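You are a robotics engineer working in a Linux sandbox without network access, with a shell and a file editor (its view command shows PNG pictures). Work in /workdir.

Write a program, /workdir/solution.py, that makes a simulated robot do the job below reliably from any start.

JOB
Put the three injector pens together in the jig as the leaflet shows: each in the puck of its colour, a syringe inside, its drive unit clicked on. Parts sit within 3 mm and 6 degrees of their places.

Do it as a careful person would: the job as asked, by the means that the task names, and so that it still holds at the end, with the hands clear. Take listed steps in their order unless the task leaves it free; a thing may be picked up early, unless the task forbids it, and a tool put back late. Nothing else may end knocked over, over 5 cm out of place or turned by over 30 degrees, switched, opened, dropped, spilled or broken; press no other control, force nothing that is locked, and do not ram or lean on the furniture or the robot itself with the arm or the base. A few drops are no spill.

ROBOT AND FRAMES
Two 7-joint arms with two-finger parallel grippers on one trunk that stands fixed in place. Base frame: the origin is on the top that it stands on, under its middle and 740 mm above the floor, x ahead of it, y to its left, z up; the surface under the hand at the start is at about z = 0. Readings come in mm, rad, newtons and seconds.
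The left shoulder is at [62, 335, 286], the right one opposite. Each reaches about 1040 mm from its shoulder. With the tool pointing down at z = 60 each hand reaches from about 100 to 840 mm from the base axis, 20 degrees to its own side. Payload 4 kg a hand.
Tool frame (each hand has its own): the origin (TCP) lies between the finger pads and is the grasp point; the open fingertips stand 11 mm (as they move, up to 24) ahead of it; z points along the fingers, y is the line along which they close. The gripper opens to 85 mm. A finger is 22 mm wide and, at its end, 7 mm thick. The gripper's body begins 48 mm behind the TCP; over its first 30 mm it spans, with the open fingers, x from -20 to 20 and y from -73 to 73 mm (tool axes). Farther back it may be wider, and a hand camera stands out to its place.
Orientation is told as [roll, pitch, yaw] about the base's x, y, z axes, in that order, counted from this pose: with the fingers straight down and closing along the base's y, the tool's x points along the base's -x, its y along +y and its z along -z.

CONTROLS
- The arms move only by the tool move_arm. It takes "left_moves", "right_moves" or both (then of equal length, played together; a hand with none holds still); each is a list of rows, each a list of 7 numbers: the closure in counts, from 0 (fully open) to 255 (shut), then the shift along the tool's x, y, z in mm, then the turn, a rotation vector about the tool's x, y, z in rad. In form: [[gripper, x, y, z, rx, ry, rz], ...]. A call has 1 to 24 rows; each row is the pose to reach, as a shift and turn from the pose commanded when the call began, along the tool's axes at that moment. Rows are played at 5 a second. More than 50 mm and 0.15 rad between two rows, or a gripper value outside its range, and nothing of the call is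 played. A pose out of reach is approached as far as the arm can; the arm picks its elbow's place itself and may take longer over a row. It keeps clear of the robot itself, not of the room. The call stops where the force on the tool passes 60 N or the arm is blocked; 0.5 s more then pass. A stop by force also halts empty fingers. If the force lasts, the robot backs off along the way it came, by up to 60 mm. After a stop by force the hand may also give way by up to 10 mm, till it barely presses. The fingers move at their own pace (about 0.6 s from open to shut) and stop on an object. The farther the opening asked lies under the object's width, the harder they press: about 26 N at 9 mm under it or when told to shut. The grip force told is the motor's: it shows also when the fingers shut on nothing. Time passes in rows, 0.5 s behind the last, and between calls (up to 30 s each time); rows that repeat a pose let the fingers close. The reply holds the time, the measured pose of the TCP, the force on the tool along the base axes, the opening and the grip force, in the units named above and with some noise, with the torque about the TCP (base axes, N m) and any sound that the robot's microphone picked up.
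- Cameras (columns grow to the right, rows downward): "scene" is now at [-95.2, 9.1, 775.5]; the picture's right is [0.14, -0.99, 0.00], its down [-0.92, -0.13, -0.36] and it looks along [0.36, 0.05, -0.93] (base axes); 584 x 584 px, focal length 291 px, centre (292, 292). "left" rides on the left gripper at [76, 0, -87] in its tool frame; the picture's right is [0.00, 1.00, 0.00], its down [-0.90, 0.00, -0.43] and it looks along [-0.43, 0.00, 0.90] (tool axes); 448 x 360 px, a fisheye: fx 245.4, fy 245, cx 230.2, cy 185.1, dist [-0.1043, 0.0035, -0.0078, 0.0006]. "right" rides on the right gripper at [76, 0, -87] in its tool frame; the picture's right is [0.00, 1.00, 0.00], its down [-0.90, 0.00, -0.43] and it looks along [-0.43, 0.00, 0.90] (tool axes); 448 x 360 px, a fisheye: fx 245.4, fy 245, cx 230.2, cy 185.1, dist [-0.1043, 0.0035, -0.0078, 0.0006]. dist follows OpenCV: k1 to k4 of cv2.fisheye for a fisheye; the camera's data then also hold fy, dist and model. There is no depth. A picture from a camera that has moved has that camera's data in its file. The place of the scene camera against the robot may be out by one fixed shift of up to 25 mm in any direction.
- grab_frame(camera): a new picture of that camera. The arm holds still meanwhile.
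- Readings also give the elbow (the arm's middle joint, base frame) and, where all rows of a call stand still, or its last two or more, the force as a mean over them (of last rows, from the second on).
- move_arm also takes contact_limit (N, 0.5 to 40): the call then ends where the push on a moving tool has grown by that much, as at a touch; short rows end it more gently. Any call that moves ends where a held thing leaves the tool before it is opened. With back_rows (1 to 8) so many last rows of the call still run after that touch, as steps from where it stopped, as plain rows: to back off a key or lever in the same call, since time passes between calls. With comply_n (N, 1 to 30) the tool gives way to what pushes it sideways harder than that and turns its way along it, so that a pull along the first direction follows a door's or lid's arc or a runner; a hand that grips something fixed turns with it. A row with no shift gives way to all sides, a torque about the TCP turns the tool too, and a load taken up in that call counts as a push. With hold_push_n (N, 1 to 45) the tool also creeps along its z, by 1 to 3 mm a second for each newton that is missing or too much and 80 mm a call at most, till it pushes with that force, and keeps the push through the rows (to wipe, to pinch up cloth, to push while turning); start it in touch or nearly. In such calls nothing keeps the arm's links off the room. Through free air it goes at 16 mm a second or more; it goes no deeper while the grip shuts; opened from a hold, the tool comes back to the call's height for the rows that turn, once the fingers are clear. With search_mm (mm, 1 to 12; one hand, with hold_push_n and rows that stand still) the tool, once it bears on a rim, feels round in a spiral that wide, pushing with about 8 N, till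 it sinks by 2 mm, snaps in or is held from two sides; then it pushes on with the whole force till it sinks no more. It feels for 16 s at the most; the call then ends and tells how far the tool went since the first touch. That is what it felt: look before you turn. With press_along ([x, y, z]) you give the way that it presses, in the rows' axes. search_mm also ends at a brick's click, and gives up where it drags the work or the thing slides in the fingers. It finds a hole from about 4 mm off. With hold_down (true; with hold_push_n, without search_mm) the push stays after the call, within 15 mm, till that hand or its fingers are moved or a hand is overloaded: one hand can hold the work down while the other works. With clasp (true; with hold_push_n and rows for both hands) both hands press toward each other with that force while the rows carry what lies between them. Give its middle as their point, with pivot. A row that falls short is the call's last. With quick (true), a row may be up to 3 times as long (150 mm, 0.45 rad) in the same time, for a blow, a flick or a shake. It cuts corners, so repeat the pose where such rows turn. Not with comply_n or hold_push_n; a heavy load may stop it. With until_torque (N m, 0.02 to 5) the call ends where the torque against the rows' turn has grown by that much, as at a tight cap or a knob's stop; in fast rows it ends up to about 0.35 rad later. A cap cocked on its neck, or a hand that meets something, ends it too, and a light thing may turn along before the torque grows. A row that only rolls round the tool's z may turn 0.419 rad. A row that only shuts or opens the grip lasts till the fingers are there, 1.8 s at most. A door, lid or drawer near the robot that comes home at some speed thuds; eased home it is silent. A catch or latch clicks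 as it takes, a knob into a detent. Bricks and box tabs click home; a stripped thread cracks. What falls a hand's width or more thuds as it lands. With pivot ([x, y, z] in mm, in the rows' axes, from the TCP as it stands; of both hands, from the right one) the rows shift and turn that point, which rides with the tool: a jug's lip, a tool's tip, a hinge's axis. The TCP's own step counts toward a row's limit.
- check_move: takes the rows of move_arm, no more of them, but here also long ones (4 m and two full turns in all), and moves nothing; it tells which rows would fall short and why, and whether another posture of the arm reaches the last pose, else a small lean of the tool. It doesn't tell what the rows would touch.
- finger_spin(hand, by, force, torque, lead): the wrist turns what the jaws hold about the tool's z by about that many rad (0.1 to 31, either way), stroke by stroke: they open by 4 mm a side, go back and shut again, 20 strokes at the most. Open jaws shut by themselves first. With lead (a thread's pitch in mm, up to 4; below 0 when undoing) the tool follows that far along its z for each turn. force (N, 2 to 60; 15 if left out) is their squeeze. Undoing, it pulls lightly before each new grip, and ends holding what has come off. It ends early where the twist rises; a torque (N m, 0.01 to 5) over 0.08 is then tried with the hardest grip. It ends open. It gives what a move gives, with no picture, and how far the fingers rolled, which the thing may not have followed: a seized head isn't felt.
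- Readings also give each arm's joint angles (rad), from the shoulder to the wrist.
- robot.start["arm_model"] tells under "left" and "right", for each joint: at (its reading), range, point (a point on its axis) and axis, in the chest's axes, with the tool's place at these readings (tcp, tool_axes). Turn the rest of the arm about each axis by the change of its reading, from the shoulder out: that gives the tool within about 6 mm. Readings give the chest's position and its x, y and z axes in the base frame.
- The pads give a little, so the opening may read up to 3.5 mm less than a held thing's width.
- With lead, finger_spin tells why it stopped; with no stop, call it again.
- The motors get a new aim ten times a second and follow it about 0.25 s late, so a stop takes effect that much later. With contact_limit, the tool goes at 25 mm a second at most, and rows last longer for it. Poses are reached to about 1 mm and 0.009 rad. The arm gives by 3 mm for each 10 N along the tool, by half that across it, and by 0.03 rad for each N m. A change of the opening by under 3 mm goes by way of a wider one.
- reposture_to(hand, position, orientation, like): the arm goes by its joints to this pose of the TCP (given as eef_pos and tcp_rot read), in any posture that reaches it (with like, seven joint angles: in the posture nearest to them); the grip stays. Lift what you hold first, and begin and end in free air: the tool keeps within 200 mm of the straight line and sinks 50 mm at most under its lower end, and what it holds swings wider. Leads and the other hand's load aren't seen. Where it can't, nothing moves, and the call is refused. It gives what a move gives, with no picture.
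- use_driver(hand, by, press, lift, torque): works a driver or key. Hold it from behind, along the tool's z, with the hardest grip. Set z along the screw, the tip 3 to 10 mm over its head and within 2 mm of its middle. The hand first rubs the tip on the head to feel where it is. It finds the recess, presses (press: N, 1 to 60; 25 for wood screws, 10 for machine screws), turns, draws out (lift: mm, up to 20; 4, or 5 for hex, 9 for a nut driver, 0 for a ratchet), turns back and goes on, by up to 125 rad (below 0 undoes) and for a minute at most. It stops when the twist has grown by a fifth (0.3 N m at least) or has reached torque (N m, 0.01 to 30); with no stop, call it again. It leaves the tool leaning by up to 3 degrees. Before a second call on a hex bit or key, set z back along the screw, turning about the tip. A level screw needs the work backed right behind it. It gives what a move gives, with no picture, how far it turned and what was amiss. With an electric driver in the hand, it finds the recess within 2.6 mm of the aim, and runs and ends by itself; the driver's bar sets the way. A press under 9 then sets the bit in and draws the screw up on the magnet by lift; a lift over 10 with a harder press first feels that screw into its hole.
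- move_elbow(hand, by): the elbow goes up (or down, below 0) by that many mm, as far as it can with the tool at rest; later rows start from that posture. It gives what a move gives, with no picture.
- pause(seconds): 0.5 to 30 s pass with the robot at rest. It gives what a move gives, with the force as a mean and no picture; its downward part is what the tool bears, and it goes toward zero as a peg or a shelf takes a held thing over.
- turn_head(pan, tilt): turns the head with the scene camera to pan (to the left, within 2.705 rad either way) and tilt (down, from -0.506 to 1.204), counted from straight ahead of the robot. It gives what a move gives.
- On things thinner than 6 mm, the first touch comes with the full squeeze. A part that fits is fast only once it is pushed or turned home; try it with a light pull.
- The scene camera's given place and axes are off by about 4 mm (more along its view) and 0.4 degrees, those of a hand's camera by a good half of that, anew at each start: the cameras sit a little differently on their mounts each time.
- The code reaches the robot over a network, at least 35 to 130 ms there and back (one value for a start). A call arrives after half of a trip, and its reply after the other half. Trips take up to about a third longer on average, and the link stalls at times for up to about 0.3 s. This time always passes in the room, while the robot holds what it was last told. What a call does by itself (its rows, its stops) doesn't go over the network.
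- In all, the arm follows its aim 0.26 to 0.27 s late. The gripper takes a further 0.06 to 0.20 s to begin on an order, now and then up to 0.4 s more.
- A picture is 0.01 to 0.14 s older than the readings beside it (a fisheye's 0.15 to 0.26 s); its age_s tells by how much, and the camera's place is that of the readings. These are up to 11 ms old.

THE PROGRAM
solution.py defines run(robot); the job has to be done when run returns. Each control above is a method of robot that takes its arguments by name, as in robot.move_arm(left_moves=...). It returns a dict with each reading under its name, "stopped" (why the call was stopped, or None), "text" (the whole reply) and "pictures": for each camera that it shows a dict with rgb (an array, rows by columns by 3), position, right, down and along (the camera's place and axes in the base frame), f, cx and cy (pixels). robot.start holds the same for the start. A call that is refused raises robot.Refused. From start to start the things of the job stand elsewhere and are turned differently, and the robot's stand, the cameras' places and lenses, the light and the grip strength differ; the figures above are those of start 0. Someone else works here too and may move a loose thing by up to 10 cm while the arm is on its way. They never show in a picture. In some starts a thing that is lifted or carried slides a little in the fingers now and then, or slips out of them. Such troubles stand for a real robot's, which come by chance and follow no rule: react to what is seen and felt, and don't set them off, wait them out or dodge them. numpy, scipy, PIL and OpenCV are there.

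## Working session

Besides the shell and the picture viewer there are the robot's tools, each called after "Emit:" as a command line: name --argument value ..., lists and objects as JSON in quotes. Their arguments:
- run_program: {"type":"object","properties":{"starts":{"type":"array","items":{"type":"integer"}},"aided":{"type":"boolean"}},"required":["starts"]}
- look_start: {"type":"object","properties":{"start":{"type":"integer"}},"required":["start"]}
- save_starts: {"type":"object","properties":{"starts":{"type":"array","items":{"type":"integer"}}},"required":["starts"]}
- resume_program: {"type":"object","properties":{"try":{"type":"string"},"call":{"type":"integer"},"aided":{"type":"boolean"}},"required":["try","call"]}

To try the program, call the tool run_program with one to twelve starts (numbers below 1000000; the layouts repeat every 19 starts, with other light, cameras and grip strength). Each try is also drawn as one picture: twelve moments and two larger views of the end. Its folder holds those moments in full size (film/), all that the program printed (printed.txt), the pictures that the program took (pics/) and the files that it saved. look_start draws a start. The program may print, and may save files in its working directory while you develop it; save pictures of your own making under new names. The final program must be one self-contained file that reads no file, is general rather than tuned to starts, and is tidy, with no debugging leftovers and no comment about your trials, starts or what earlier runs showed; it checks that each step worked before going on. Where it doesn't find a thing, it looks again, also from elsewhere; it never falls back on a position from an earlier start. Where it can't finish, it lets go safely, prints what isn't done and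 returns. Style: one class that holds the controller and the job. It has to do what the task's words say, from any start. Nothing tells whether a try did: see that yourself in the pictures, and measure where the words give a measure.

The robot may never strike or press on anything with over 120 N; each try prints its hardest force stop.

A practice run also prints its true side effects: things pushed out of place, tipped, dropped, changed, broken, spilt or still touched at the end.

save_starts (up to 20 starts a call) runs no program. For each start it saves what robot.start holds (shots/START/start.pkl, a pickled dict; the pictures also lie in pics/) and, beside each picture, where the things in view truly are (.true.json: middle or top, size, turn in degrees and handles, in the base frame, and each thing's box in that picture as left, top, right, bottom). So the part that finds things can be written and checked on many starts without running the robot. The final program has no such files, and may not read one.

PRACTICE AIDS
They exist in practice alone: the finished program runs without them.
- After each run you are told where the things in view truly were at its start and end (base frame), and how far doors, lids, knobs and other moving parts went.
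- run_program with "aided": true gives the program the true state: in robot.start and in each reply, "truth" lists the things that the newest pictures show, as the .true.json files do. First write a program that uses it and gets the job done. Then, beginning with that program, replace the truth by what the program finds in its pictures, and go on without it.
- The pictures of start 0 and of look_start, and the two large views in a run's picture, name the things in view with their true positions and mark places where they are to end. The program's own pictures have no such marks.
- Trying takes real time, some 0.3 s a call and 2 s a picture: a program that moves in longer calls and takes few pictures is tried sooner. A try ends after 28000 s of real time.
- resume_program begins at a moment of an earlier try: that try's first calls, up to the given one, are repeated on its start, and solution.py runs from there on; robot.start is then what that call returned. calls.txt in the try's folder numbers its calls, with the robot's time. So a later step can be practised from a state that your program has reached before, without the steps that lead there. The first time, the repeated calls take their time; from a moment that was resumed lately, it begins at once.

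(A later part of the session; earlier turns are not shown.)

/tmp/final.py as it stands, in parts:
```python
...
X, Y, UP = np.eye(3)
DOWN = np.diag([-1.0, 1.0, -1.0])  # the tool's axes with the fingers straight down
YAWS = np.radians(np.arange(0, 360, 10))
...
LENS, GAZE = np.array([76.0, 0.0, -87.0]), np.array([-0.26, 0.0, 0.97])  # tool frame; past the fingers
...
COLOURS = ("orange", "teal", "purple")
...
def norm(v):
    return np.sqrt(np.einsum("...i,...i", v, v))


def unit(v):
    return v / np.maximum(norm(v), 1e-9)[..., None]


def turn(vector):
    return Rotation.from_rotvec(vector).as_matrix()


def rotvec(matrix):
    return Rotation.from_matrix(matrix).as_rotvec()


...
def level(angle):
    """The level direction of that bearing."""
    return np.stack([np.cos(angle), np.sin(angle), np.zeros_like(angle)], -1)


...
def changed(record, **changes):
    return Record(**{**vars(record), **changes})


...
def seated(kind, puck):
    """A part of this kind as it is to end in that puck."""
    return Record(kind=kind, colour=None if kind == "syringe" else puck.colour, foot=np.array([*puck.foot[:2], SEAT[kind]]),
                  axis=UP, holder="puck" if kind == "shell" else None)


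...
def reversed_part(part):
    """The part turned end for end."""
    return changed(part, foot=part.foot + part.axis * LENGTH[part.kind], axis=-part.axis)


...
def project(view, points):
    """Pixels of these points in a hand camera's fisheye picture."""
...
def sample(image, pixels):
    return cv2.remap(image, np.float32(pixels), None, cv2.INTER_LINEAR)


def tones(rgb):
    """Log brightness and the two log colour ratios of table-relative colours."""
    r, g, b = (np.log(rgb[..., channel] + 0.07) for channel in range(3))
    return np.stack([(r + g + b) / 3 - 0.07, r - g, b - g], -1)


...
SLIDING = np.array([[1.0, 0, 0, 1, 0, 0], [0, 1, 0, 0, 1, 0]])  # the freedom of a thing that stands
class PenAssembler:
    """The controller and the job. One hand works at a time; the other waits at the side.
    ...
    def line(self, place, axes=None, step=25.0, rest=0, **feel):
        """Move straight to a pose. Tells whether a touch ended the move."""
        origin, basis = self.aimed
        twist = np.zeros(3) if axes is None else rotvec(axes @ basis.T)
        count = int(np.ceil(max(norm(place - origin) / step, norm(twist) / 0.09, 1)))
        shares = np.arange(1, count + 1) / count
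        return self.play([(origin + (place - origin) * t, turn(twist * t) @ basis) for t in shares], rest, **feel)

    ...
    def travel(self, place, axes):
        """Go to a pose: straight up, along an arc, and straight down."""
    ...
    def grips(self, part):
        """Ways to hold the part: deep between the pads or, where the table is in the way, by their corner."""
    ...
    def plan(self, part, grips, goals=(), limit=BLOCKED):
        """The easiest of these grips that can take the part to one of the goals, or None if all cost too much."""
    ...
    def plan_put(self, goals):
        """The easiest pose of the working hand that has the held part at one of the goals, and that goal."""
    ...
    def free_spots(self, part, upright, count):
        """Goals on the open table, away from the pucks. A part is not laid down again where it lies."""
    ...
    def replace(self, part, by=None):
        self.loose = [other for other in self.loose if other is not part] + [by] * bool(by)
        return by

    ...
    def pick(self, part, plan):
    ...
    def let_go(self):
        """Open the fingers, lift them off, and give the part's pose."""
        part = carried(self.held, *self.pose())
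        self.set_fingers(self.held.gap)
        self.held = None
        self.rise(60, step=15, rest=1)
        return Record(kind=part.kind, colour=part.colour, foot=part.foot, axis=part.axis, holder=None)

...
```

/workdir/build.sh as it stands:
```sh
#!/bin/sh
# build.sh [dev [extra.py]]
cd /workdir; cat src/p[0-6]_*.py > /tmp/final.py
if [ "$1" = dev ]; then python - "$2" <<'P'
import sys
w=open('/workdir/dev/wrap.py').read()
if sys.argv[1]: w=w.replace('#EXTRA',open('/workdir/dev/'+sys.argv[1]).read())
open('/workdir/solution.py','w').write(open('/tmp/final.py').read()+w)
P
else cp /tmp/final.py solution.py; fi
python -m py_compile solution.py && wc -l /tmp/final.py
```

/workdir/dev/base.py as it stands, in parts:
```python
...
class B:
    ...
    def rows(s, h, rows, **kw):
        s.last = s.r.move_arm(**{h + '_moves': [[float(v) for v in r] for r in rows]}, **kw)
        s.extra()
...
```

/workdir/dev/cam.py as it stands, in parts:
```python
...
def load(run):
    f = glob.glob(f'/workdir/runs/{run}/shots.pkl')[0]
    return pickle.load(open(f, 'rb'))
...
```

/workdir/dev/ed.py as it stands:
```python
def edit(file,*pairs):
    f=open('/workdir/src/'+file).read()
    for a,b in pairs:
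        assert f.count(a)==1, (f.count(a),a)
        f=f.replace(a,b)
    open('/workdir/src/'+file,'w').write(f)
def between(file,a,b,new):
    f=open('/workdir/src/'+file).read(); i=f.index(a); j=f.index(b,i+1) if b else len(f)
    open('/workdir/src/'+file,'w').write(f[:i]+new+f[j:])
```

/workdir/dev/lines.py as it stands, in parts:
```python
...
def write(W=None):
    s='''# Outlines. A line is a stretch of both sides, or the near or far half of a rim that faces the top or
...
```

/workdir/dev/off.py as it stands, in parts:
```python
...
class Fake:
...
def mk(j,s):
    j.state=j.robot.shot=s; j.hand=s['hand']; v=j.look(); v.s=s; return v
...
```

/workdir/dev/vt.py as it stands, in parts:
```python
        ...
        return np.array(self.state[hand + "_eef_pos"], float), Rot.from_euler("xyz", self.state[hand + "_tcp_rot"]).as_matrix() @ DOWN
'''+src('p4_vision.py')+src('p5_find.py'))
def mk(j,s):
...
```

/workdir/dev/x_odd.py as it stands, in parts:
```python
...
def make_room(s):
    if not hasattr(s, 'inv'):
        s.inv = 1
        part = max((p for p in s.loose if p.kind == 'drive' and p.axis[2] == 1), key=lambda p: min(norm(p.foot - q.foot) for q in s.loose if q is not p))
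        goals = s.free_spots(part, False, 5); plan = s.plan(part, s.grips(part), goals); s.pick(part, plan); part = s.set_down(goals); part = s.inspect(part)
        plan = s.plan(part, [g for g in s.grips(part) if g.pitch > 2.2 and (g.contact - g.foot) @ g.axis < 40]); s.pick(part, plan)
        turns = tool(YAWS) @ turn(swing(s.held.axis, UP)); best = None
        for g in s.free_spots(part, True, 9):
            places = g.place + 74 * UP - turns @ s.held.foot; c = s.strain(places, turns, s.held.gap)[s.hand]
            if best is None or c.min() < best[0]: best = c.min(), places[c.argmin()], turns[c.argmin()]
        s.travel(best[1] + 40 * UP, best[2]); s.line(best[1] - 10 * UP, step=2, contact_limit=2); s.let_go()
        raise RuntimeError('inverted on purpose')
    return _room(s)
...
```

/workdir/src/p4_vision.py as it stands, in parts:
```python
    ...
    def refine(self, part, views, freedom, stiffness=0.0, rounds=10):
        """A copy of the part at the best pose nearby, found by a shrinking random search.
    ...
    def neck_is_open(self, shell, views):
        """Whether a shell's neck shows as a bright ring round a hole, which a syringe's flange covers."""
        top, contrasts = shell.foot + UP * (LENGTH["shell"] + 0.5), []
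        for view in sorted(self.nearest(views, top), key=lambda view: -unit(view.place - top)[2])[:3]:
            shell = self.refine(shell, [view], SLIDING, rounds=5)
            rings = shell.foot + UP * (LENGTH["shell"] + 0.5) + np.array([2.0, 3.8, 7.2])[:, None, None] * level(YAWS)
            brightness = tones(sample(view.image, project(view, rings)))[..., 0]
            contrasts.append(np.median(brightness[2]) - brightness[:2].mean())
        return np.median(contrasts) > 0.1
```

View /tmp/a.png

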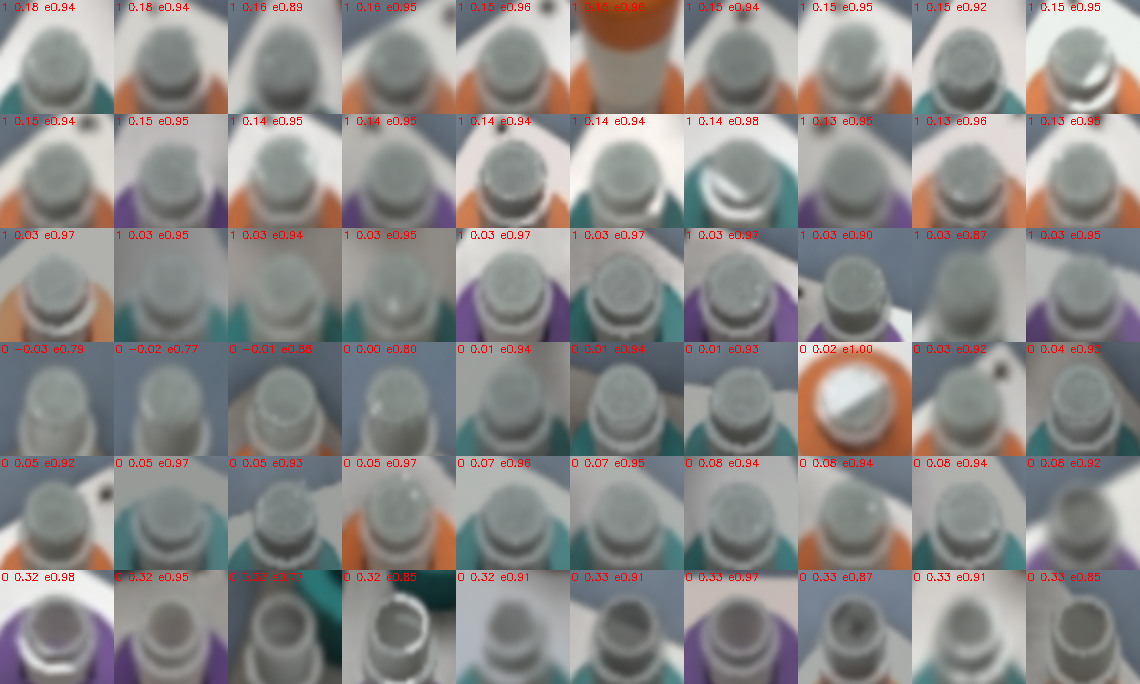

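```bash
cd /workdir; cat > dev/n4.py <<'E'
import pickle, numpy as np, cv2
D=[d for d in pickle.load(open('/tmp/necks2.pkl','rb')) if d['run'][-3:] not in ('136','143')]
np.set_printoptions(precision=2,suppress=True,linewidth=200)
A=np.radians(np.arange(0,360,10)); near=np.cos(A)>0.1; far=np.cos(A)<-0.1
F={'old':lambda b:np.median(b[18])-b[[5,9,10]].mean(),
 'near7.2':lambda b:np.median(b[18,near])-b[[5,9,10]].mean(),
 'near6.8':lambda b:np.median(b[17,near])-b[[5,9,10]].mean(),
 'nearmax':lambda b:np.median(b[15:20,near].max(0))-b[:11].mean(),
 'p25 7.2':lambda b:np.percentile(b[18],25)-b[:11].mean(),
 'p25 max':lambda b:np.percentile(b[15:20].max(0),25)-b[:11].mean(),
 'p25 max/med':lambda b:np.percentile(b[15:20].max(0),25)-np.median(b[:11]),
 'p25 max/p25':lambda b:np.percentile(b[15:20].max(0),25)-np.percentile(b[:11],25),
 'med6.4':lambda b:np.median(b[16])-b[:11].mean(),
 'near7.2/med':lambda b:np.median(b[18,near])-np.median(b[:11]),
}
for n,f in F.items():
    print('%-12s'%n,end=' ')
    for closed in (1,0):
        x=np.array([f(d['rings'][...,0]) for d in D if d['closed']==closed]); print(len(x),np.percentile(x,[50,90,98,99.5,100] if closed else [0,.5,2,10,50]),end=' ')
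    x=np.array([f(d['rings'][...,0]) for d in D if d['closed'] and d['conf']]); print('conf max %.2f'%x.max())
f=F['near7.2']; rows=[]
for closed,sg in ((1,-1),(0,1)):
    L=sorted((d for d in D if d['closed']==closed),key=lambda d:sg*f(d['rings'][...,0])); r=[]
    for d in L[:10]:
        im=cv2.resize(np.uint8(np.clip(d['patch'][...,:3]*(110,125,140)*.9,0,255))[...,::-1],None,fx=2,fy=2); cv2.putText(im,'%s %.2f e%.2f'%(d['run'][-3:],f(d['rings'][...,0]),d['el']),(1,10),0,.35,(0,0,255)); r.append(im)
    rows.append(np.hstack(r))
cv2.imwrite('/tmp/a.png',np.vstack(rows))
E
python dev/n4.py
```

```text
old          392 [0.03 0.1  0.15 0.17 0.18] 311 [0.08 0.13 0.16 0.21 0.33] conf max 0.08
near7.2      392 [-0.06  0.01  0.03  0.07  0.24] 311 [0.06 0.08 0.1  0.18 0.27] conf max 0.02
near6.8      392 [-0.04  0.03  0.07  0.13  0.3 ] 311 [0.08 0.1  0.13 0.2  0.3 ] conf max 0.05
nearmax      392 [0.02 0.07 0.11 0.3  0.36] 311 [0.07 0.1  0.12 0.2  0.32] conf max 0.10
p25 7.2      392 [-0.06  0.02  0.04  0.05  0.08] 311 [0.03 0.04 0.08 0.15 0.27] conf max 0.05
p25 max      392 [0.02 0.07 0.09 0.11 0.15] 311 [0.04 0.08 0.11 0.17 0.3 ] conf max 0.10
p25 max/med  392 [0.02 0.07 0.1  0.12 0.16] 311 [0.02 0.05 0.09 0.16 0.31] conf max 0.11
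p25 max/p25  392 [0.03 0.08 0.11 0.17 0.18] 311 [0.04 0.1  0.12 0.19 0.34] conf max 0.12
med6.4       392 [0.06 0.1  0.12 0.14 0.16] 311 [0.08 0.09 0.12 0.19 0.31] conf max 0.11
near7.2/med  392 [-0.06  0.02  0.05  0.09  0.3 ] 311 [0.01 0.02 0.05 0.15 0.28] conf max 0.05
```

View /tmp/a.png

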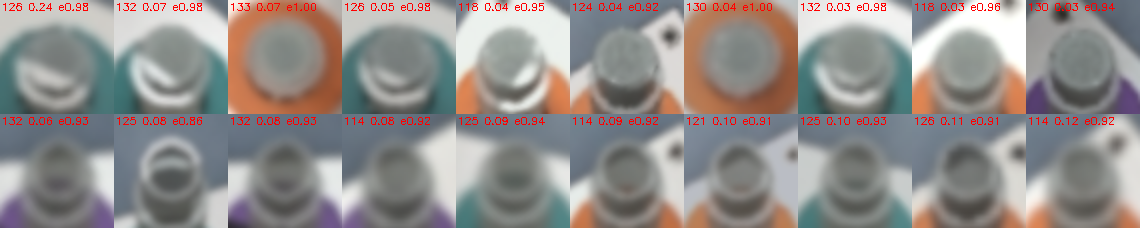

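```bash
cd /workdir; cat > dev/n5.py <<'E'
import pickle, numpy as np
D=[d for d in pickle.load(open('/tmp/necks2.pkl','rb')) if d['run'][-3:] not in ('136','143')]
np.set_printoptions(precision=3,suppress=True,linewidth=200)
B=np.array([d['rings'][...,0] for d in D]); C=np.array([d['closed'] for d in D],bool); K=np.array([d['conf'] for d in D],bool); el=np.array([d['el'] for d in D])
R=[]
for ring in (17,18,19,20):
  for p in (20,25,30,35,40,50):
    for inner in ([5,9,10],[0,5,10],[9,10,11],[5,10,12],[10,12]):
      x=np.percentile(B[:,ring],p,axis=1)-B[:,inner].mean((1,2))
      R.append((np.percentile(x[~C],1)-np.percentile(x[C],99),ring*.4,p,inner,np.percentile(x[C],[50,99,100]),np.percentile(x[~C],[0,1,50]),x[C&K].max(),x[~C&K].min()))
for r in sorted(R,key=lambda r:-r[0])[:14]: print('%.3f %.1f'%r[:2],*r[2:6],'%.2f %.2f'%r[6:])
E
python dev/n5.py
```

```text
0.066 7.6 25 [9, 10, 11] [-0.106 -0.005  0.024] [0.047 0.061 0.207] -0.01 0.08
0.065 7.2 25 [9, 10, 11] [-0.069  0.023  0.04 ] [0.055 0.089 0.246] 0.02 0.19
0.065 7.6 25 [10, 12] [-0.114 -0.016  0.015] [0.035 0.049 0.184] -0.02 0.06
0.065 7.6 30 [9, 10, 11] [-0.084  0.014  0.05 ] [0.06  0.079 0.226] -0.01 0.13
0.061 7.6 30 [5, 10, 12] [-0.083  0.01   0.047] [0.042 0.071 0.216] -0.00 0.11
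0.060 7.2 20 [9, 10, 11] [-0.092  0.01   0.016] [0.047 0.07  0.23 ] 0.01 0.10
0.057 7.2 30 [9, 10, 11] [-0.049  0.039  0.065] [0.062 0.097 0.257] 0.02 0.25
0.057 7.6 30 [10, 12] [-0.09   0.004  0.04 ] [0.048 0.061 0.205] -0.02 0.11
0.055 7.6 30 [5, 9, 10] [-0.076  0.022  0.057] [0.054 0.077 0.239] 0.01 0.13
0.054 7.6 25 [5, 10, 12] [-0.108 -0.     0.022] [0.036 0.053 0.194] -0.01 0.07
0.052 7.2 25 [5, 9, 10] [-0.062  0.033  0.06 ] [0.048 0.085 0.26 ] 0.03 0.19
0.051 7.2 25 [5, 10, 12] [-0.069  0.023  0.038] [0.037 0.073 0.234] 0.02 0.17
0.051 7.2 25 [10, 12] [-0.075  0.014  0.03 ] [0.042 0.064 0.22 ] 0.01 0.17
0.050 7.2 20 [10, 12] [-0.097 -0.001  0.007] [0.029 0.049 0.204] -0.00 0.08
```

```bash
cd /workdir; cp -r src dev/src_v5; python - <<'E'
import sys; sys.path.insert(0,'dev')
from ed import *
edit('p4_vision.py',("np.array([2.0, 3.8, 7.2])[:, None, None] * level(YAWS)","np.array([4.0, 7.2])[:, None, None] * level(YAWS)"),
("""            brightness = tones(sample(view.image, project(view, rings)))[..., 0]
            contrasts.append(np.median(brightness[2]) - brightness[:2].mean())
        return np.median(contrasts) > 0.1""","""            hole, rim = tones(sample(view.image, project(view, rings)))[..., 0]
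            contrasts.append(np.percentile(rim, 25) - hole.mean())
        return np.median(contrasts) > 0.055"""))
E
cat > dev/n6.py <<'E'
import sys; sys.path.insert(0,'dev')
from off import *
import json
J={200:(320,-100),201:(220,-50),202:(320,0),203:(220,-100),204:(370,-50),205:(270,0),206:(270,-150),207:(320,0),208:(270,-50),209:(270,0)}
for st,(x,y) in J.items():
    F=[f for f in sorted(glob.glob(f'runs/028_start{st}/pics/*.png')) if 'scene' not in f]; out=[]
    for c,dy in zip(COLOURS,(85,0,-85)):
        P=np.array([x,y+dy,102.]); 
        for f in F[::-1]:
            cam=json.load(open(f[:-3]+'json')); d=P-cam['position']
            if abs(norm(d)-180)<8 and .12<np.arccos(min(1,unit(d)@cam['along']))<.24: break
        else: continue
        h=f.split('_')[-1][:-4]; A=np.array([cam[n] for n in('right','down','along')]).T
        axes=turn(rotvec(A@np.array([[0,1,0],[-.9,0,-.43],[-.43,0,.9]])))
        s={h+'_eef_pos':cam['position']-axes@LENS,h+'_tcp_rot':Rotation.from_matrix(axes@DOWN).as_euler('xyz'),h+'_finger_gap':34,'hand':h,'pictures':{h:{**cam,'rgb':cv2.imread(f)[...,::-1]}}}
        j=PenAssembler.__new__(PenAssembler); j.robot=Fake(); j.random=np.random.default_rng(0); j.mount={}; j.wall=600
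        v=mk(j,s); sh=j.refine(seated('shell',Record(colour=c,foot=P)),[v],3*SLIDING); sh=j.refine(sh,[v],SLIDING,rounds=5)
        b=tones(sample(v.image,project(v,sh.foot+UP*90.5+np.array([2,3.8,4,7.2])[:,None,None]*level(YAWS))))[...,0]
        out.append('old %.2f new %.2f'%(np.median(b[3])-b[:2].mean(),np.percentile(b[3],25)-b[2].mean()))
    print(st,' | '.join(out))
E
python dev/n6.py; cat dev/x_drop.py dev/mk.sh
```

```text
200 old 0.02 new -0.02 | old 0.03 new -0.13 | old 0.03 new -0.04
201 old 0.08 new -0.06 | old 0.05 new 0.01 | old 0.01 new -0.07
202 old 0.08 new -0.04 | old 0.04 new -0.02 | old 0.06 new -0.13
203 old 0.07 new 0.02 | old 0.03 new -0.10 | old 0.06 new -0.07
204 old 0.07 new -0.18 | old 0.07 new -0.18 | old 0.10 new -0.02
205 old 0.07 new -0.11 | old 0.06 new -0.06 | old 0.08 new -0.02
206 old 0.09 new -0.11 | old 0.03 new -0.10 | old 0.05 new -0.02
207 old 0.08 new -0.09 | old 0.07 new -0.00 | old 0.08 new -0.04
208 old 0.07 new -0.01 | old 0.03 new -0.11 | old 0.08 new -0.02
209 old 0.06 new -0.10 | old 0.06 new -0.03 | old 0.07 new -0.05
KINDS = KINDS_
_play = Dev.play
def play(s, poses, rest=0, **feel):
    poses = list(poses)
    if not hasattr(s, 'drops'):
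        s.rng = np.random.default_rng(int(abs(s.robot.start['left_eef_pos'][1]) * 10) + SEED_)
        s.drops = {k: s.rng.integers(3) for k in KINDS}
    names = [f.name for f in traceback.extract_stack()]
    if s.held and s.pen and 'view_of_rim' in names and 'travel' in names and len(poses) > 6 and s.drops.get(s.held.kind) == COLOURS.index(s.pen):
        del s.drops[s.held.kind]
        n = int(s.rng.uniform(0.1, 0.95) * len(poses)) + 1
        _play(s, poses[:n])
        s.log('DROP', carried(s.held, *s.pose())); s.gap = 40; s.held = None
        try: _play(s, poses[n:n + 4] or poses[-1:], rest=2)
        except RuntimeError: pass
        raise RuntimeError('dropped on purpose')
    return _play(s, poses, rest, **feel)
Dev.play = play
#!/bin/sh
# mk.sh "kinds" seed
cd /workdir; sed "s/KINDS_/$1/; s/SEED_/$2/" dev/x_drop.py > dev/x_tmp.py; ./build.sh dev x_tmp.py
```

```bash
cd /workdir; python - <<'E'
s=open('dev/x_odd.py').read()
a=s.index("        plan = s.plan(part, [g for g"); b=s.index("        raise RuntimeError('inverted")
s=s[:a]+"""        fake = s.replace(part, reversed_part(part)); goals = s.free_spots(fake, True, 9); plan = s.plan(fake, s.grips(fake), goals); s.replace(fake, part)
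        g = plan.grip; plan.grip = changed(reversed_part(g), pitch=g.pitch - np.pi); s.pick(part, plan)
        s.held = changed(reversed_part(s.held), pitch=g.pitch); place, axes, _ = s.plan_put(goals)
        s.travel(place + 40 * UP, axes); s.line(place - 15 * UP, step=2, contact_limit=2); s.let_go()
"""+s[b:]
open('dev/x_odd.py','w').write(s)
E
./build.sh dev x_odd.py
```

```text
1544 /tmp/final.py
```

Emit:
run_program --starts '[152,153,154,158,160,163]' --aided true

```text
start 152: the program ran to its end; ended at 1300 s after 615 calls; force stops 0; side effects: none; picture: runs/029_start152/film.png
truly, at the start (base frame, mm): orange pen shell middle [286.0, 232.0, 57.0], turned 111.0 degrees; filled pen syringe middle [326.0, 322.0, 52.0], turned 111.0 degrees; teal pen shell middle [221.0, 206.0, 57.0], turned 111.0 degrees; filled pen syringe middle [261.0, 297.0, 52.0], turned 111.0 degrees; purple pen shell middle [351.0, 257.0, 57.0], turned 111.0 degrees; filled pen syringe middle [196.0, 272.0, 52.0], turned 111.0 degrees; orange drive unit middle [151.0, -21.0, 37.0], turned 106.0 degrees; teal drive unit middle [251.0, -147.0, 37.0], turned 139.0 degrees; purple drive unit middle [302.0, -97.0, 47.0], turned 151.0 degrees; leaflet middle [530.0, -4.0, 133.0], turned -92.0 degrees; drive unit board middle [300.0, -230.0, 12.0], turned -90.0 degrees; shell board middle [274.0, 264.0, 24.0], turned -69.0 degrees
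truly, at the end (base frame, mm): orange pen shell middle [270.0, 85.0, 55.0], turned 102.0 degrees; teal pen shell middle [270.0, 0.0, 55.0], turned 82.0 degrees; purple pen shell middle [270.0, -84.0, 55.0], turned 59.0 degrees; orange drive unit middle [270.0, 85.0, 125.0], turned -131.0 degrees; teal drive unit middle [270.0, 0.0, 125.0], turned -176.0 degrees; purple drive unit middle [270.0, -84.0, 125.0], turned 141.0 degrees; test vial middle [370.0, 803.0, 39.0], turned 90.0 degrees; spacer sleeve middle [260.0, -795.0, 35.0], turned 90.0 degrees; spacer sleeve middle [205.0, -795.0, 35.0], turned 90.0 degrees; spacer sleeve middle [260.0, -855.0, 35.0], turned 90.0 degrees; spacer sleeve middle [205.0, -855.0, 35.0], turned 90.0 degrees; spacer board middle [150.0, -825.0, 16.0], turned -90.0 degrees; shell board middle [274.0, 265.0, 24.0], turned -69.0 degrees
Mishap: inverted on purpose
Mishap: the shell is no longer where it was seen
Mishap: no drive is seen
Mishap: cocked on purpose
All three pens are assembled.

start 153: the program crashed; ended at 191 s after 82 calls; force stops 0; side effects: none; picture: runs/029_start153/film.png
truly, at the start (base frame, mm): orange pen shell middle [315.0, 181.0, 57.0], turned 118.0 degrees; filled pen syringe middle [344.0, 276.0, 52.0], turned 118.0 degrees; teal pen shell middle [253.0, 148.0, 57.0], turned 118.0 degrees; filled pen syringe middle [282.0, 243.0, 52.0], turned 118.0 degrees; purple pen shell middle [377.0, 214.0, 57.0], turned 118.0 degrees; filled pen syringe middle [220.0, 210.0, 52.0], turned 118.0 degrees; orange drive unit middle [484.0, -145.0, 37.0], turned -103.0 degrees; teal drive unit middle [375.0, -91.0, 47.0], turned 9.0 degrees; purple drive unit middle [303.0, -204.0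, 37.0], turned -112.0 degrees; leaflet middle [627.0, -55.0, 133.0], turned -88.0 degrees; shell board middle [298.0, 212.0, 24.0], turned -62.0 degrees; drive unit board middle [400.0, -280.0, 12.0], turned -90.0 degrees
truly, at the end (base frame, mm): orange pen shell middle [315.0, 181.0, 57.0], turned 118.0 degrees; filled pen syringe middle [344.0, 276.0, 52.0], turned 118.0 degrees; teal pen shell middle [253.0, 148.0, 57.0], turned 118.0 degrees; filled pen syringe middle [282.0, 243.0, 52.0], turned 118.0 degrees; purple pen shell middle [377.0, 214.0, 57.0], turned 118.0 degrees; filled pen syringe middle [220.0, 210.0, 52.0], turned 118.0 degrees; orange drive unit middle [484.0, -145.0, 37.0], turned -103.0 degrees; teal drive unit middle [375.0, -91.0, 47.0], turned 9.0 degrees; purple drive unit middle [151.0, -110.0, 11.0], turned -61.0 degrees; drive unit board middle [400.0, -280.0, 12.0], turned -90.0 degrees; spacer sleeve middle [360.0, -845.0, 35.0], turned 90.0 degrees; shell board middle [298.0, 212.0, 24.0], turned -62.0 degrees; spacer sleeve middle [305.0, -845.0, 35.0], turned 90.0 degrees; spacer sleeve middle [360.0, -905.0, 35.0], turned 90.0 degrees; spacer sleeve middle [305.0, -905.0, 35.0], turned 90.0 degrees; spacer board middle [250.0, -875.0, 16.0], turned -90.0 degrees
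Traceback (most recent call last):
  File "solution.py", line 1646, in run
    try: j.assemble()
         ~~~~~~~~~~^^
  File "solution.py", line 1527, in assemble
    self.persist(self.make_room, tries=3)
    ~~~~~~~~~~~~^^^^^^^^^^^^^^^^^^^^^^^^^
  File "solution.py", line 1610, in persist
    return Base.persist(s, step2, *a, **k)
           ~~~~~~~~~~~~^^^^^^^^^^^^^^^^^^^
  File "solution.py", line 1491, in persist
    step(*arguments)
    ~~~~^^^^^^^^^^^^
  File "solution.py", line 1608, in step2
    try: return step(*a)
                ~~~~^^^^
  File "solution.py", line 1623, in make_room
    g = plan.grip; plan.grip = changed(reversed_part(g), pitch=g.pitch - np.pi); s.pick(part, plan)
        ^^^^^^^^^
AttributeError: 'NoneType' object has no attribute 'grip'

start 154: the program crashed; ended at 210 s after 88 calls; force stops 0; side effects: none; picture: runs/029_start154/film.png
truly, at the start (base frame, mm): orange pen shell middle [307.0, 147.0, 57.0], turned 59.0 degrees; filled pen syringe middle [403.0, 172.0, 52.0], turned 59.0 degrees; teal pen shell middle [246.0, 183.0, 57.0], turned 59.0 degrees; filled pen syringe middle [342.0, 208.0, 52.0], turned 59.0 degrees; purple pen shell middle [367.0, 112.0, 57.0], turned 59.0 degrees; filled pen syringe middle [282.0, 243.0, 52.0], turned 59.0 degrees; orange drive unit middle [228.0, -122.0, 37.0], turned 8.0 degrees; teal drive unit middle [405.0, -147.0, 37.0], turned -5.0 degrees; purple drive unit middle [388.0, -232.0, 37.0], turned -154.0 degrees; leaflet middle [575.0, -108.0, 133.0], turned -89.0 degrees; drive unit board middle [350.0, -330.0, 12.0], turned -90.0 degrees; shell board middle [324.0, 177.0, 24.0], turned -121.0 degrees
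truly, at the end (base frame, mm): orange pen shell middle [307.0, 147.0, 57.0], turned 59.0 degrees; filled pen syringe middle [403.0, 172.0, 52.0], turned 59.0 degrees; teal pen shell middle [246.0, 183.0, 57.0], turned 59.0 degrees; filled pen syringe middle [342.0, 208.0, 52.0], turned 59.0 degrees; purple pen shell middle [367.0, 112.0, 57.0], turned 59.0 degrees; filled pen syringe middle [282.0, 243.0, 52.0], turned 59.0 degrees; orange drive unit middle [160.0, 135.0, 11.0], turned -1.0 degrees; teal drive unit middle [405.0, -147.0, 37.0], turned -5.0 degrees; purple drive unit middle [388.0, -232.0, 37.0], turned -154.0 degrees; shell board middle [324.0, 177.0, 24.0], turned -121.0 degrees; test vial middle [355.0, 703.0, 39.0], turned 90.0 degrees; test vial middle [420.0, 703.0, 39.0], turned 90.0 degrees; test vial middle [290.0, 703.0, 39.0], turned 90.0 degrees; test vial middle [355.0, 765.0, 39.0], turned 90.0 degrees; test vial middle [420.0, 765.0, 39.0], turned 90.0 degrees; test vial middle [290.0, 765.0, 39.0], turned 90.0 degrees
Traceback (most recent call last):
  File "solution.py", line 1646, in run
    try: j.assemble()
         ~~~~~~~~~~^^
  File "solution.py", line 1527, in assemble
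    self.persist(self.make_room, tries=3)
    ~~~~~~~~~~~~^^^^^^^^^^^^^^^^^^^^^^^^^
  File "solution.py", line 1610, in persist
    return Base.persist(s, step2, *a, **k)
           ~~~~~~~~~~~~^^^^^^^^^^^^^^^^^^^
  File "solution.py", line 1491, in persist
    step(*arguments)
    ~~~~^^^^^^^^^^^^
  File "solution.py", line 1608, in step2
    try: return step(*a)
                ~~~~^^^^
  File "solution.py", line 1623, in make_room
    g = plan.grip; plan.grip = changed(reversed_part(g), pitch=g.pitch - np.pi); s.pick(part, plan)
        ^^^^^^^^^
AttributeError: 'NoneType' object has no attribute 'grip'

start 158: the program crashed; ended at 213 s after 94 calls; force stops 0; side effects: none; picture: runs/029_start158/film.png
truly, at the start (base frame, mm): orange pen shell middle [280.0, 252.0, 57.0], turned 86.0 degrees; filled pen syringe middle [355.0, 317.0, 52.0], turned 86.0 degrees; teal pen shell middle [210.0, 258.0, 57.0], turned 86.0 degrees; filled pen syringe middle [285.0, 322.0, 52.0], turned 86.0 degrees; purple pen shell middle [349.0, 247.0, 57.0], turned 86.0 degrees; filled pen syringe middle [215.0, 328.0, 52.0], turned 86.0 degrees; orange drive unit middle [293.0, -251.0, 49.0], turned -131.0 degrees; teal drive unit middle [351.0, -248.0, 37.0], turned 115.0 degrees; purple drive unit middle [344.0, 16.0, 37.0], turned 130.0 degrees; leaflet middle [519.0, 100.0, 133.0], turned -86.0 degrees; shell board middle [282.0, 287.0, 24.0], turned -94.0 degrees; drive unit board middle [208.0, -220.0, 12.0], turned -103.0 degrees
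truly, at the end (base frame, mm): orange pen shell middle [280.0, 252.0, 57.0], turned 86.0 degrees; filled pen syringe middle [355.0, 317.0, 52.0], turned 86.0 degrees; teal pen shell middle [210.0, 258.0, 57.0], turned 86.0 degrees; filled pen syringe middle [285.0, 322.0, 52.0], turned 86.0 degrees; purple pen shell middle [349.0, 247.0, 57.0], turned 86.0 degrees; filled pen syringe middle [215.0, 328.0, 52.0], turned 86.0 degrees; orange drive unit middle [293.0, -251.0, 49.0], turned -131.0 degrees; teal drive unit middle [351.0, -248.0, 37.0], turned 115.0 degrees; purple drive unit middle [375.0, -97.0, 11.0], turned 100.0 degrees; leaflet middle [519.0, 100.0, 133.0], turned -86.0 degrees; drive unit board middle [208.0, -220.0, 12.0], turned -103.0 degrees; spacer sleeve middle [260.0, -745.0, 35.0], turned 90.0 degrees; spacer sleeve middle [205.0, -745.0, 35.0], turned 90.0 degrees; spacer sleeve middle [260.0, -805.0, 35.0], turned 90.0 degrees; spacer sleeve middle [205.0, -805.0, 35.0], turned 90.0 degrees; spacer board middle [150.0, -775.0, 16.0], turned -90.0 degrees
Traceback (most recent call last):
  File "solution.py", line 1646, in run
    try: j.assemble()
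         ~~~~~~~~~~^^
  File "solution.py", line 1527, in assemble
    self.persist(self.make_room, tries=3)
    ~~~~~~~~~~~~^^^^^^^^^^^^^^^^^^^^^^^^^
  File "solution.py", line 1610, in persist
    return Base.persist(s, step2, *a, **k)
           ~~~~~~~~~~~~^^^^^^^^^^^^^^^^^^^
  File "solution.py", line 1491, in persist
    step(*arguments)
    ~~~~^^^^^^^^^^^^
  File "solution.py", line 1608, in step2
    try: return step(*a)
                ~~~~^^^^
  File "solution.py", line 1623, in make_room
    g = plan.grip; plan.grip = changed(reversed_part(g), pitch=g.pitch - np.pi); s.pick(part, plan)
        ^^^^^^^^^
AttributeError: 'NoneType' object has no attribute 'grip'

start 160: the program ran to its end; ended at 1509 s after 685 calls; force stops 0; side effects: none; picture: runs/029_start160/film.png
truly, at the start (base frame, mm): orange pen shell middle [303.0, 218.0, 57.0], turned 120.0 degrees; filled pen syringe middle [328.0, 314.0, 52.0], turned 120.0 degrees; teal pen shell middle [242.0, 183.0, 57.0], turned 120.0 degrees; filled pen syringe middle [268.0, 279.0, 52.0], turned 120.0 degrees; purple pen shell middle [363.0, 253.0, 57.0], turned 120.0 degrees; filled pen syringe middle [207.0, 244.0, 52.0], turned 120.0 degrees; orange drive unit middle [265.0, -216.0, 37.0], turned 52.0 degrees; teal drive unit middle [402.0, 54.0, 37.0], turned 76.0 degrees; purple drive unit middle [323.0, -254.0, 10.0], turned -8.0 degrees; leaflet middle [529.0, -50.0, 133.0], turned -90.0 degrees; shell board middle [285.0, 248.0, 24.0], turned -60.0 degrees; drive unit board middle [288.0, -327.0, 12.0], turned -98.0 degrees
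truly, at the end (base frame, mm): orange pen shell middle [270.0, 35.0, 55.0], turned 132.0 degrees; teal pen shell middle [270.0, -50.0, 55.0], turned 99.0 degrees; purple pen shell middle [270.0, -135.0, 55.0], turned 46.0 degrees; orange drive unit middle [270.0, 35.0, 125.0], turned 82.0 degrees; teal drive unit middle [270.0, -50.0, 125.0], turned 165.0 degrees; purple drive unit middle [270.0, -135.0, 125.0], turned 34.0 degrees; test vial middle [370.0, 753.0, 39.0], turned 90.0 degrees; test vial middle [240.0, 815.0, 39.0], turned 90.0 degrees; spacer sleeve middle [260.0, -845.0, 35.0], turned 90.0 degrees; drive unit board middle [288.0, -327.0, 12.0], turned -98.0 degrees; spacer sleeve middle [205.0, -845.0, 35.0], turned 90.0 degrees; spacer sleeve middle [260.0, -905.0, 35.0], turned 90.0 degrees; spacer sleeve middle [205.0, -905.0, 35.0], turned 90.0 degrees
Mishap: inverted on purpose
Mishap: stopped in row 12 (right hand): the held thing left the tool; the commanded pose is now the measured one
Mishap: stopped in row 10 (right hand): the held thing left the tool; the commanded pose is now the measured one
Mishap: the shell is no longer where it was seen
Mishap: cocked on purpose
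All three pens are assembled.

start 163: the program ran to its end; ended at 1095 s after 542 calls; force stops 0; side effects: none; picture: runs/029_start163/film.png
truly, at the start (base frame, mm): orange pen shell middle [255.0, 221.0, 57.0], turned 105.0 degrees; filled pen syringe middle [303.0, 307.0, 52.0], turned 105.0 degrees; teal pen shell middle [187.0, 203.0, 57.0], turned 105.0 degrees; filled pen syringe middle [236.0, 289.0, 52.0], turned 105.0 degrees; purple pen shell middle [322.0, 240.0, 57.0], turned 105.0 degrees; filled pen syringe middle [168.0, 270.0, 52.0], turned 105.0 degrees; orange drive unit middle [222.0, -11.0, 47.0], turned 100.0 degrees; teal drive unit middle [270.0, -348.0, 37.0], turned 10.0 degrees; purple drive unit middle [297.0, -80.0, 37.0], turned 162.0 degrees; leaflet middle [473.0, -78.0, 133.0], turned -89.0 degrees; shell board middle [245.0, 255.0, 24.0], turned -75.0 degrees; drive unit board middle [250.0, -280.0, 12.0], turned -90.0 degrees
truly, at the end (base frame, mm): orange pen shell middle [220.0, 35.0, 55.0], turned 86.0 degrees; teal pen shell middle [220.0, -50.0, 55.0], turned 75.0 degrees; purple pen shell middle [220.0, -135.0, 55.0], turned 32.0 degrees; orange drive unit middle [220.0, 35.0, 125.0], turned 100.0 degrees; teal drive unit middle [220.0, -50.0, 125.0], turned -68.0 degrees; purple drive unit middle [220.0, -135.0, 125.0], turned 162.0 degrees; test vial middle [190.0, 753.0, 39.0], turned 90.0 degrees; test vial middle [255.0, 815.0, 39.0], turned 90.0 degrees; test vial middle [190.0, 815.0, 39.0], turned 90.0 degrees; spacer sleeve middle [210.0, -845.0, 35.0], turned 90.0 degrees; spacer sleeve middle [155.0, -845.0, 35.0], turned 90.0 degrees; drive unit board middle [250.0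, -280.0, 12.0], turned -90.0 degrees; spacer sleeve middle [210.0, -905.0, 35.0], turned 90.0 degrees
Mishap: inverted on purpose
Mishap: the shell is no longer where it was seen
Mishap: cocked on purpose
All three pens are assembled.
```

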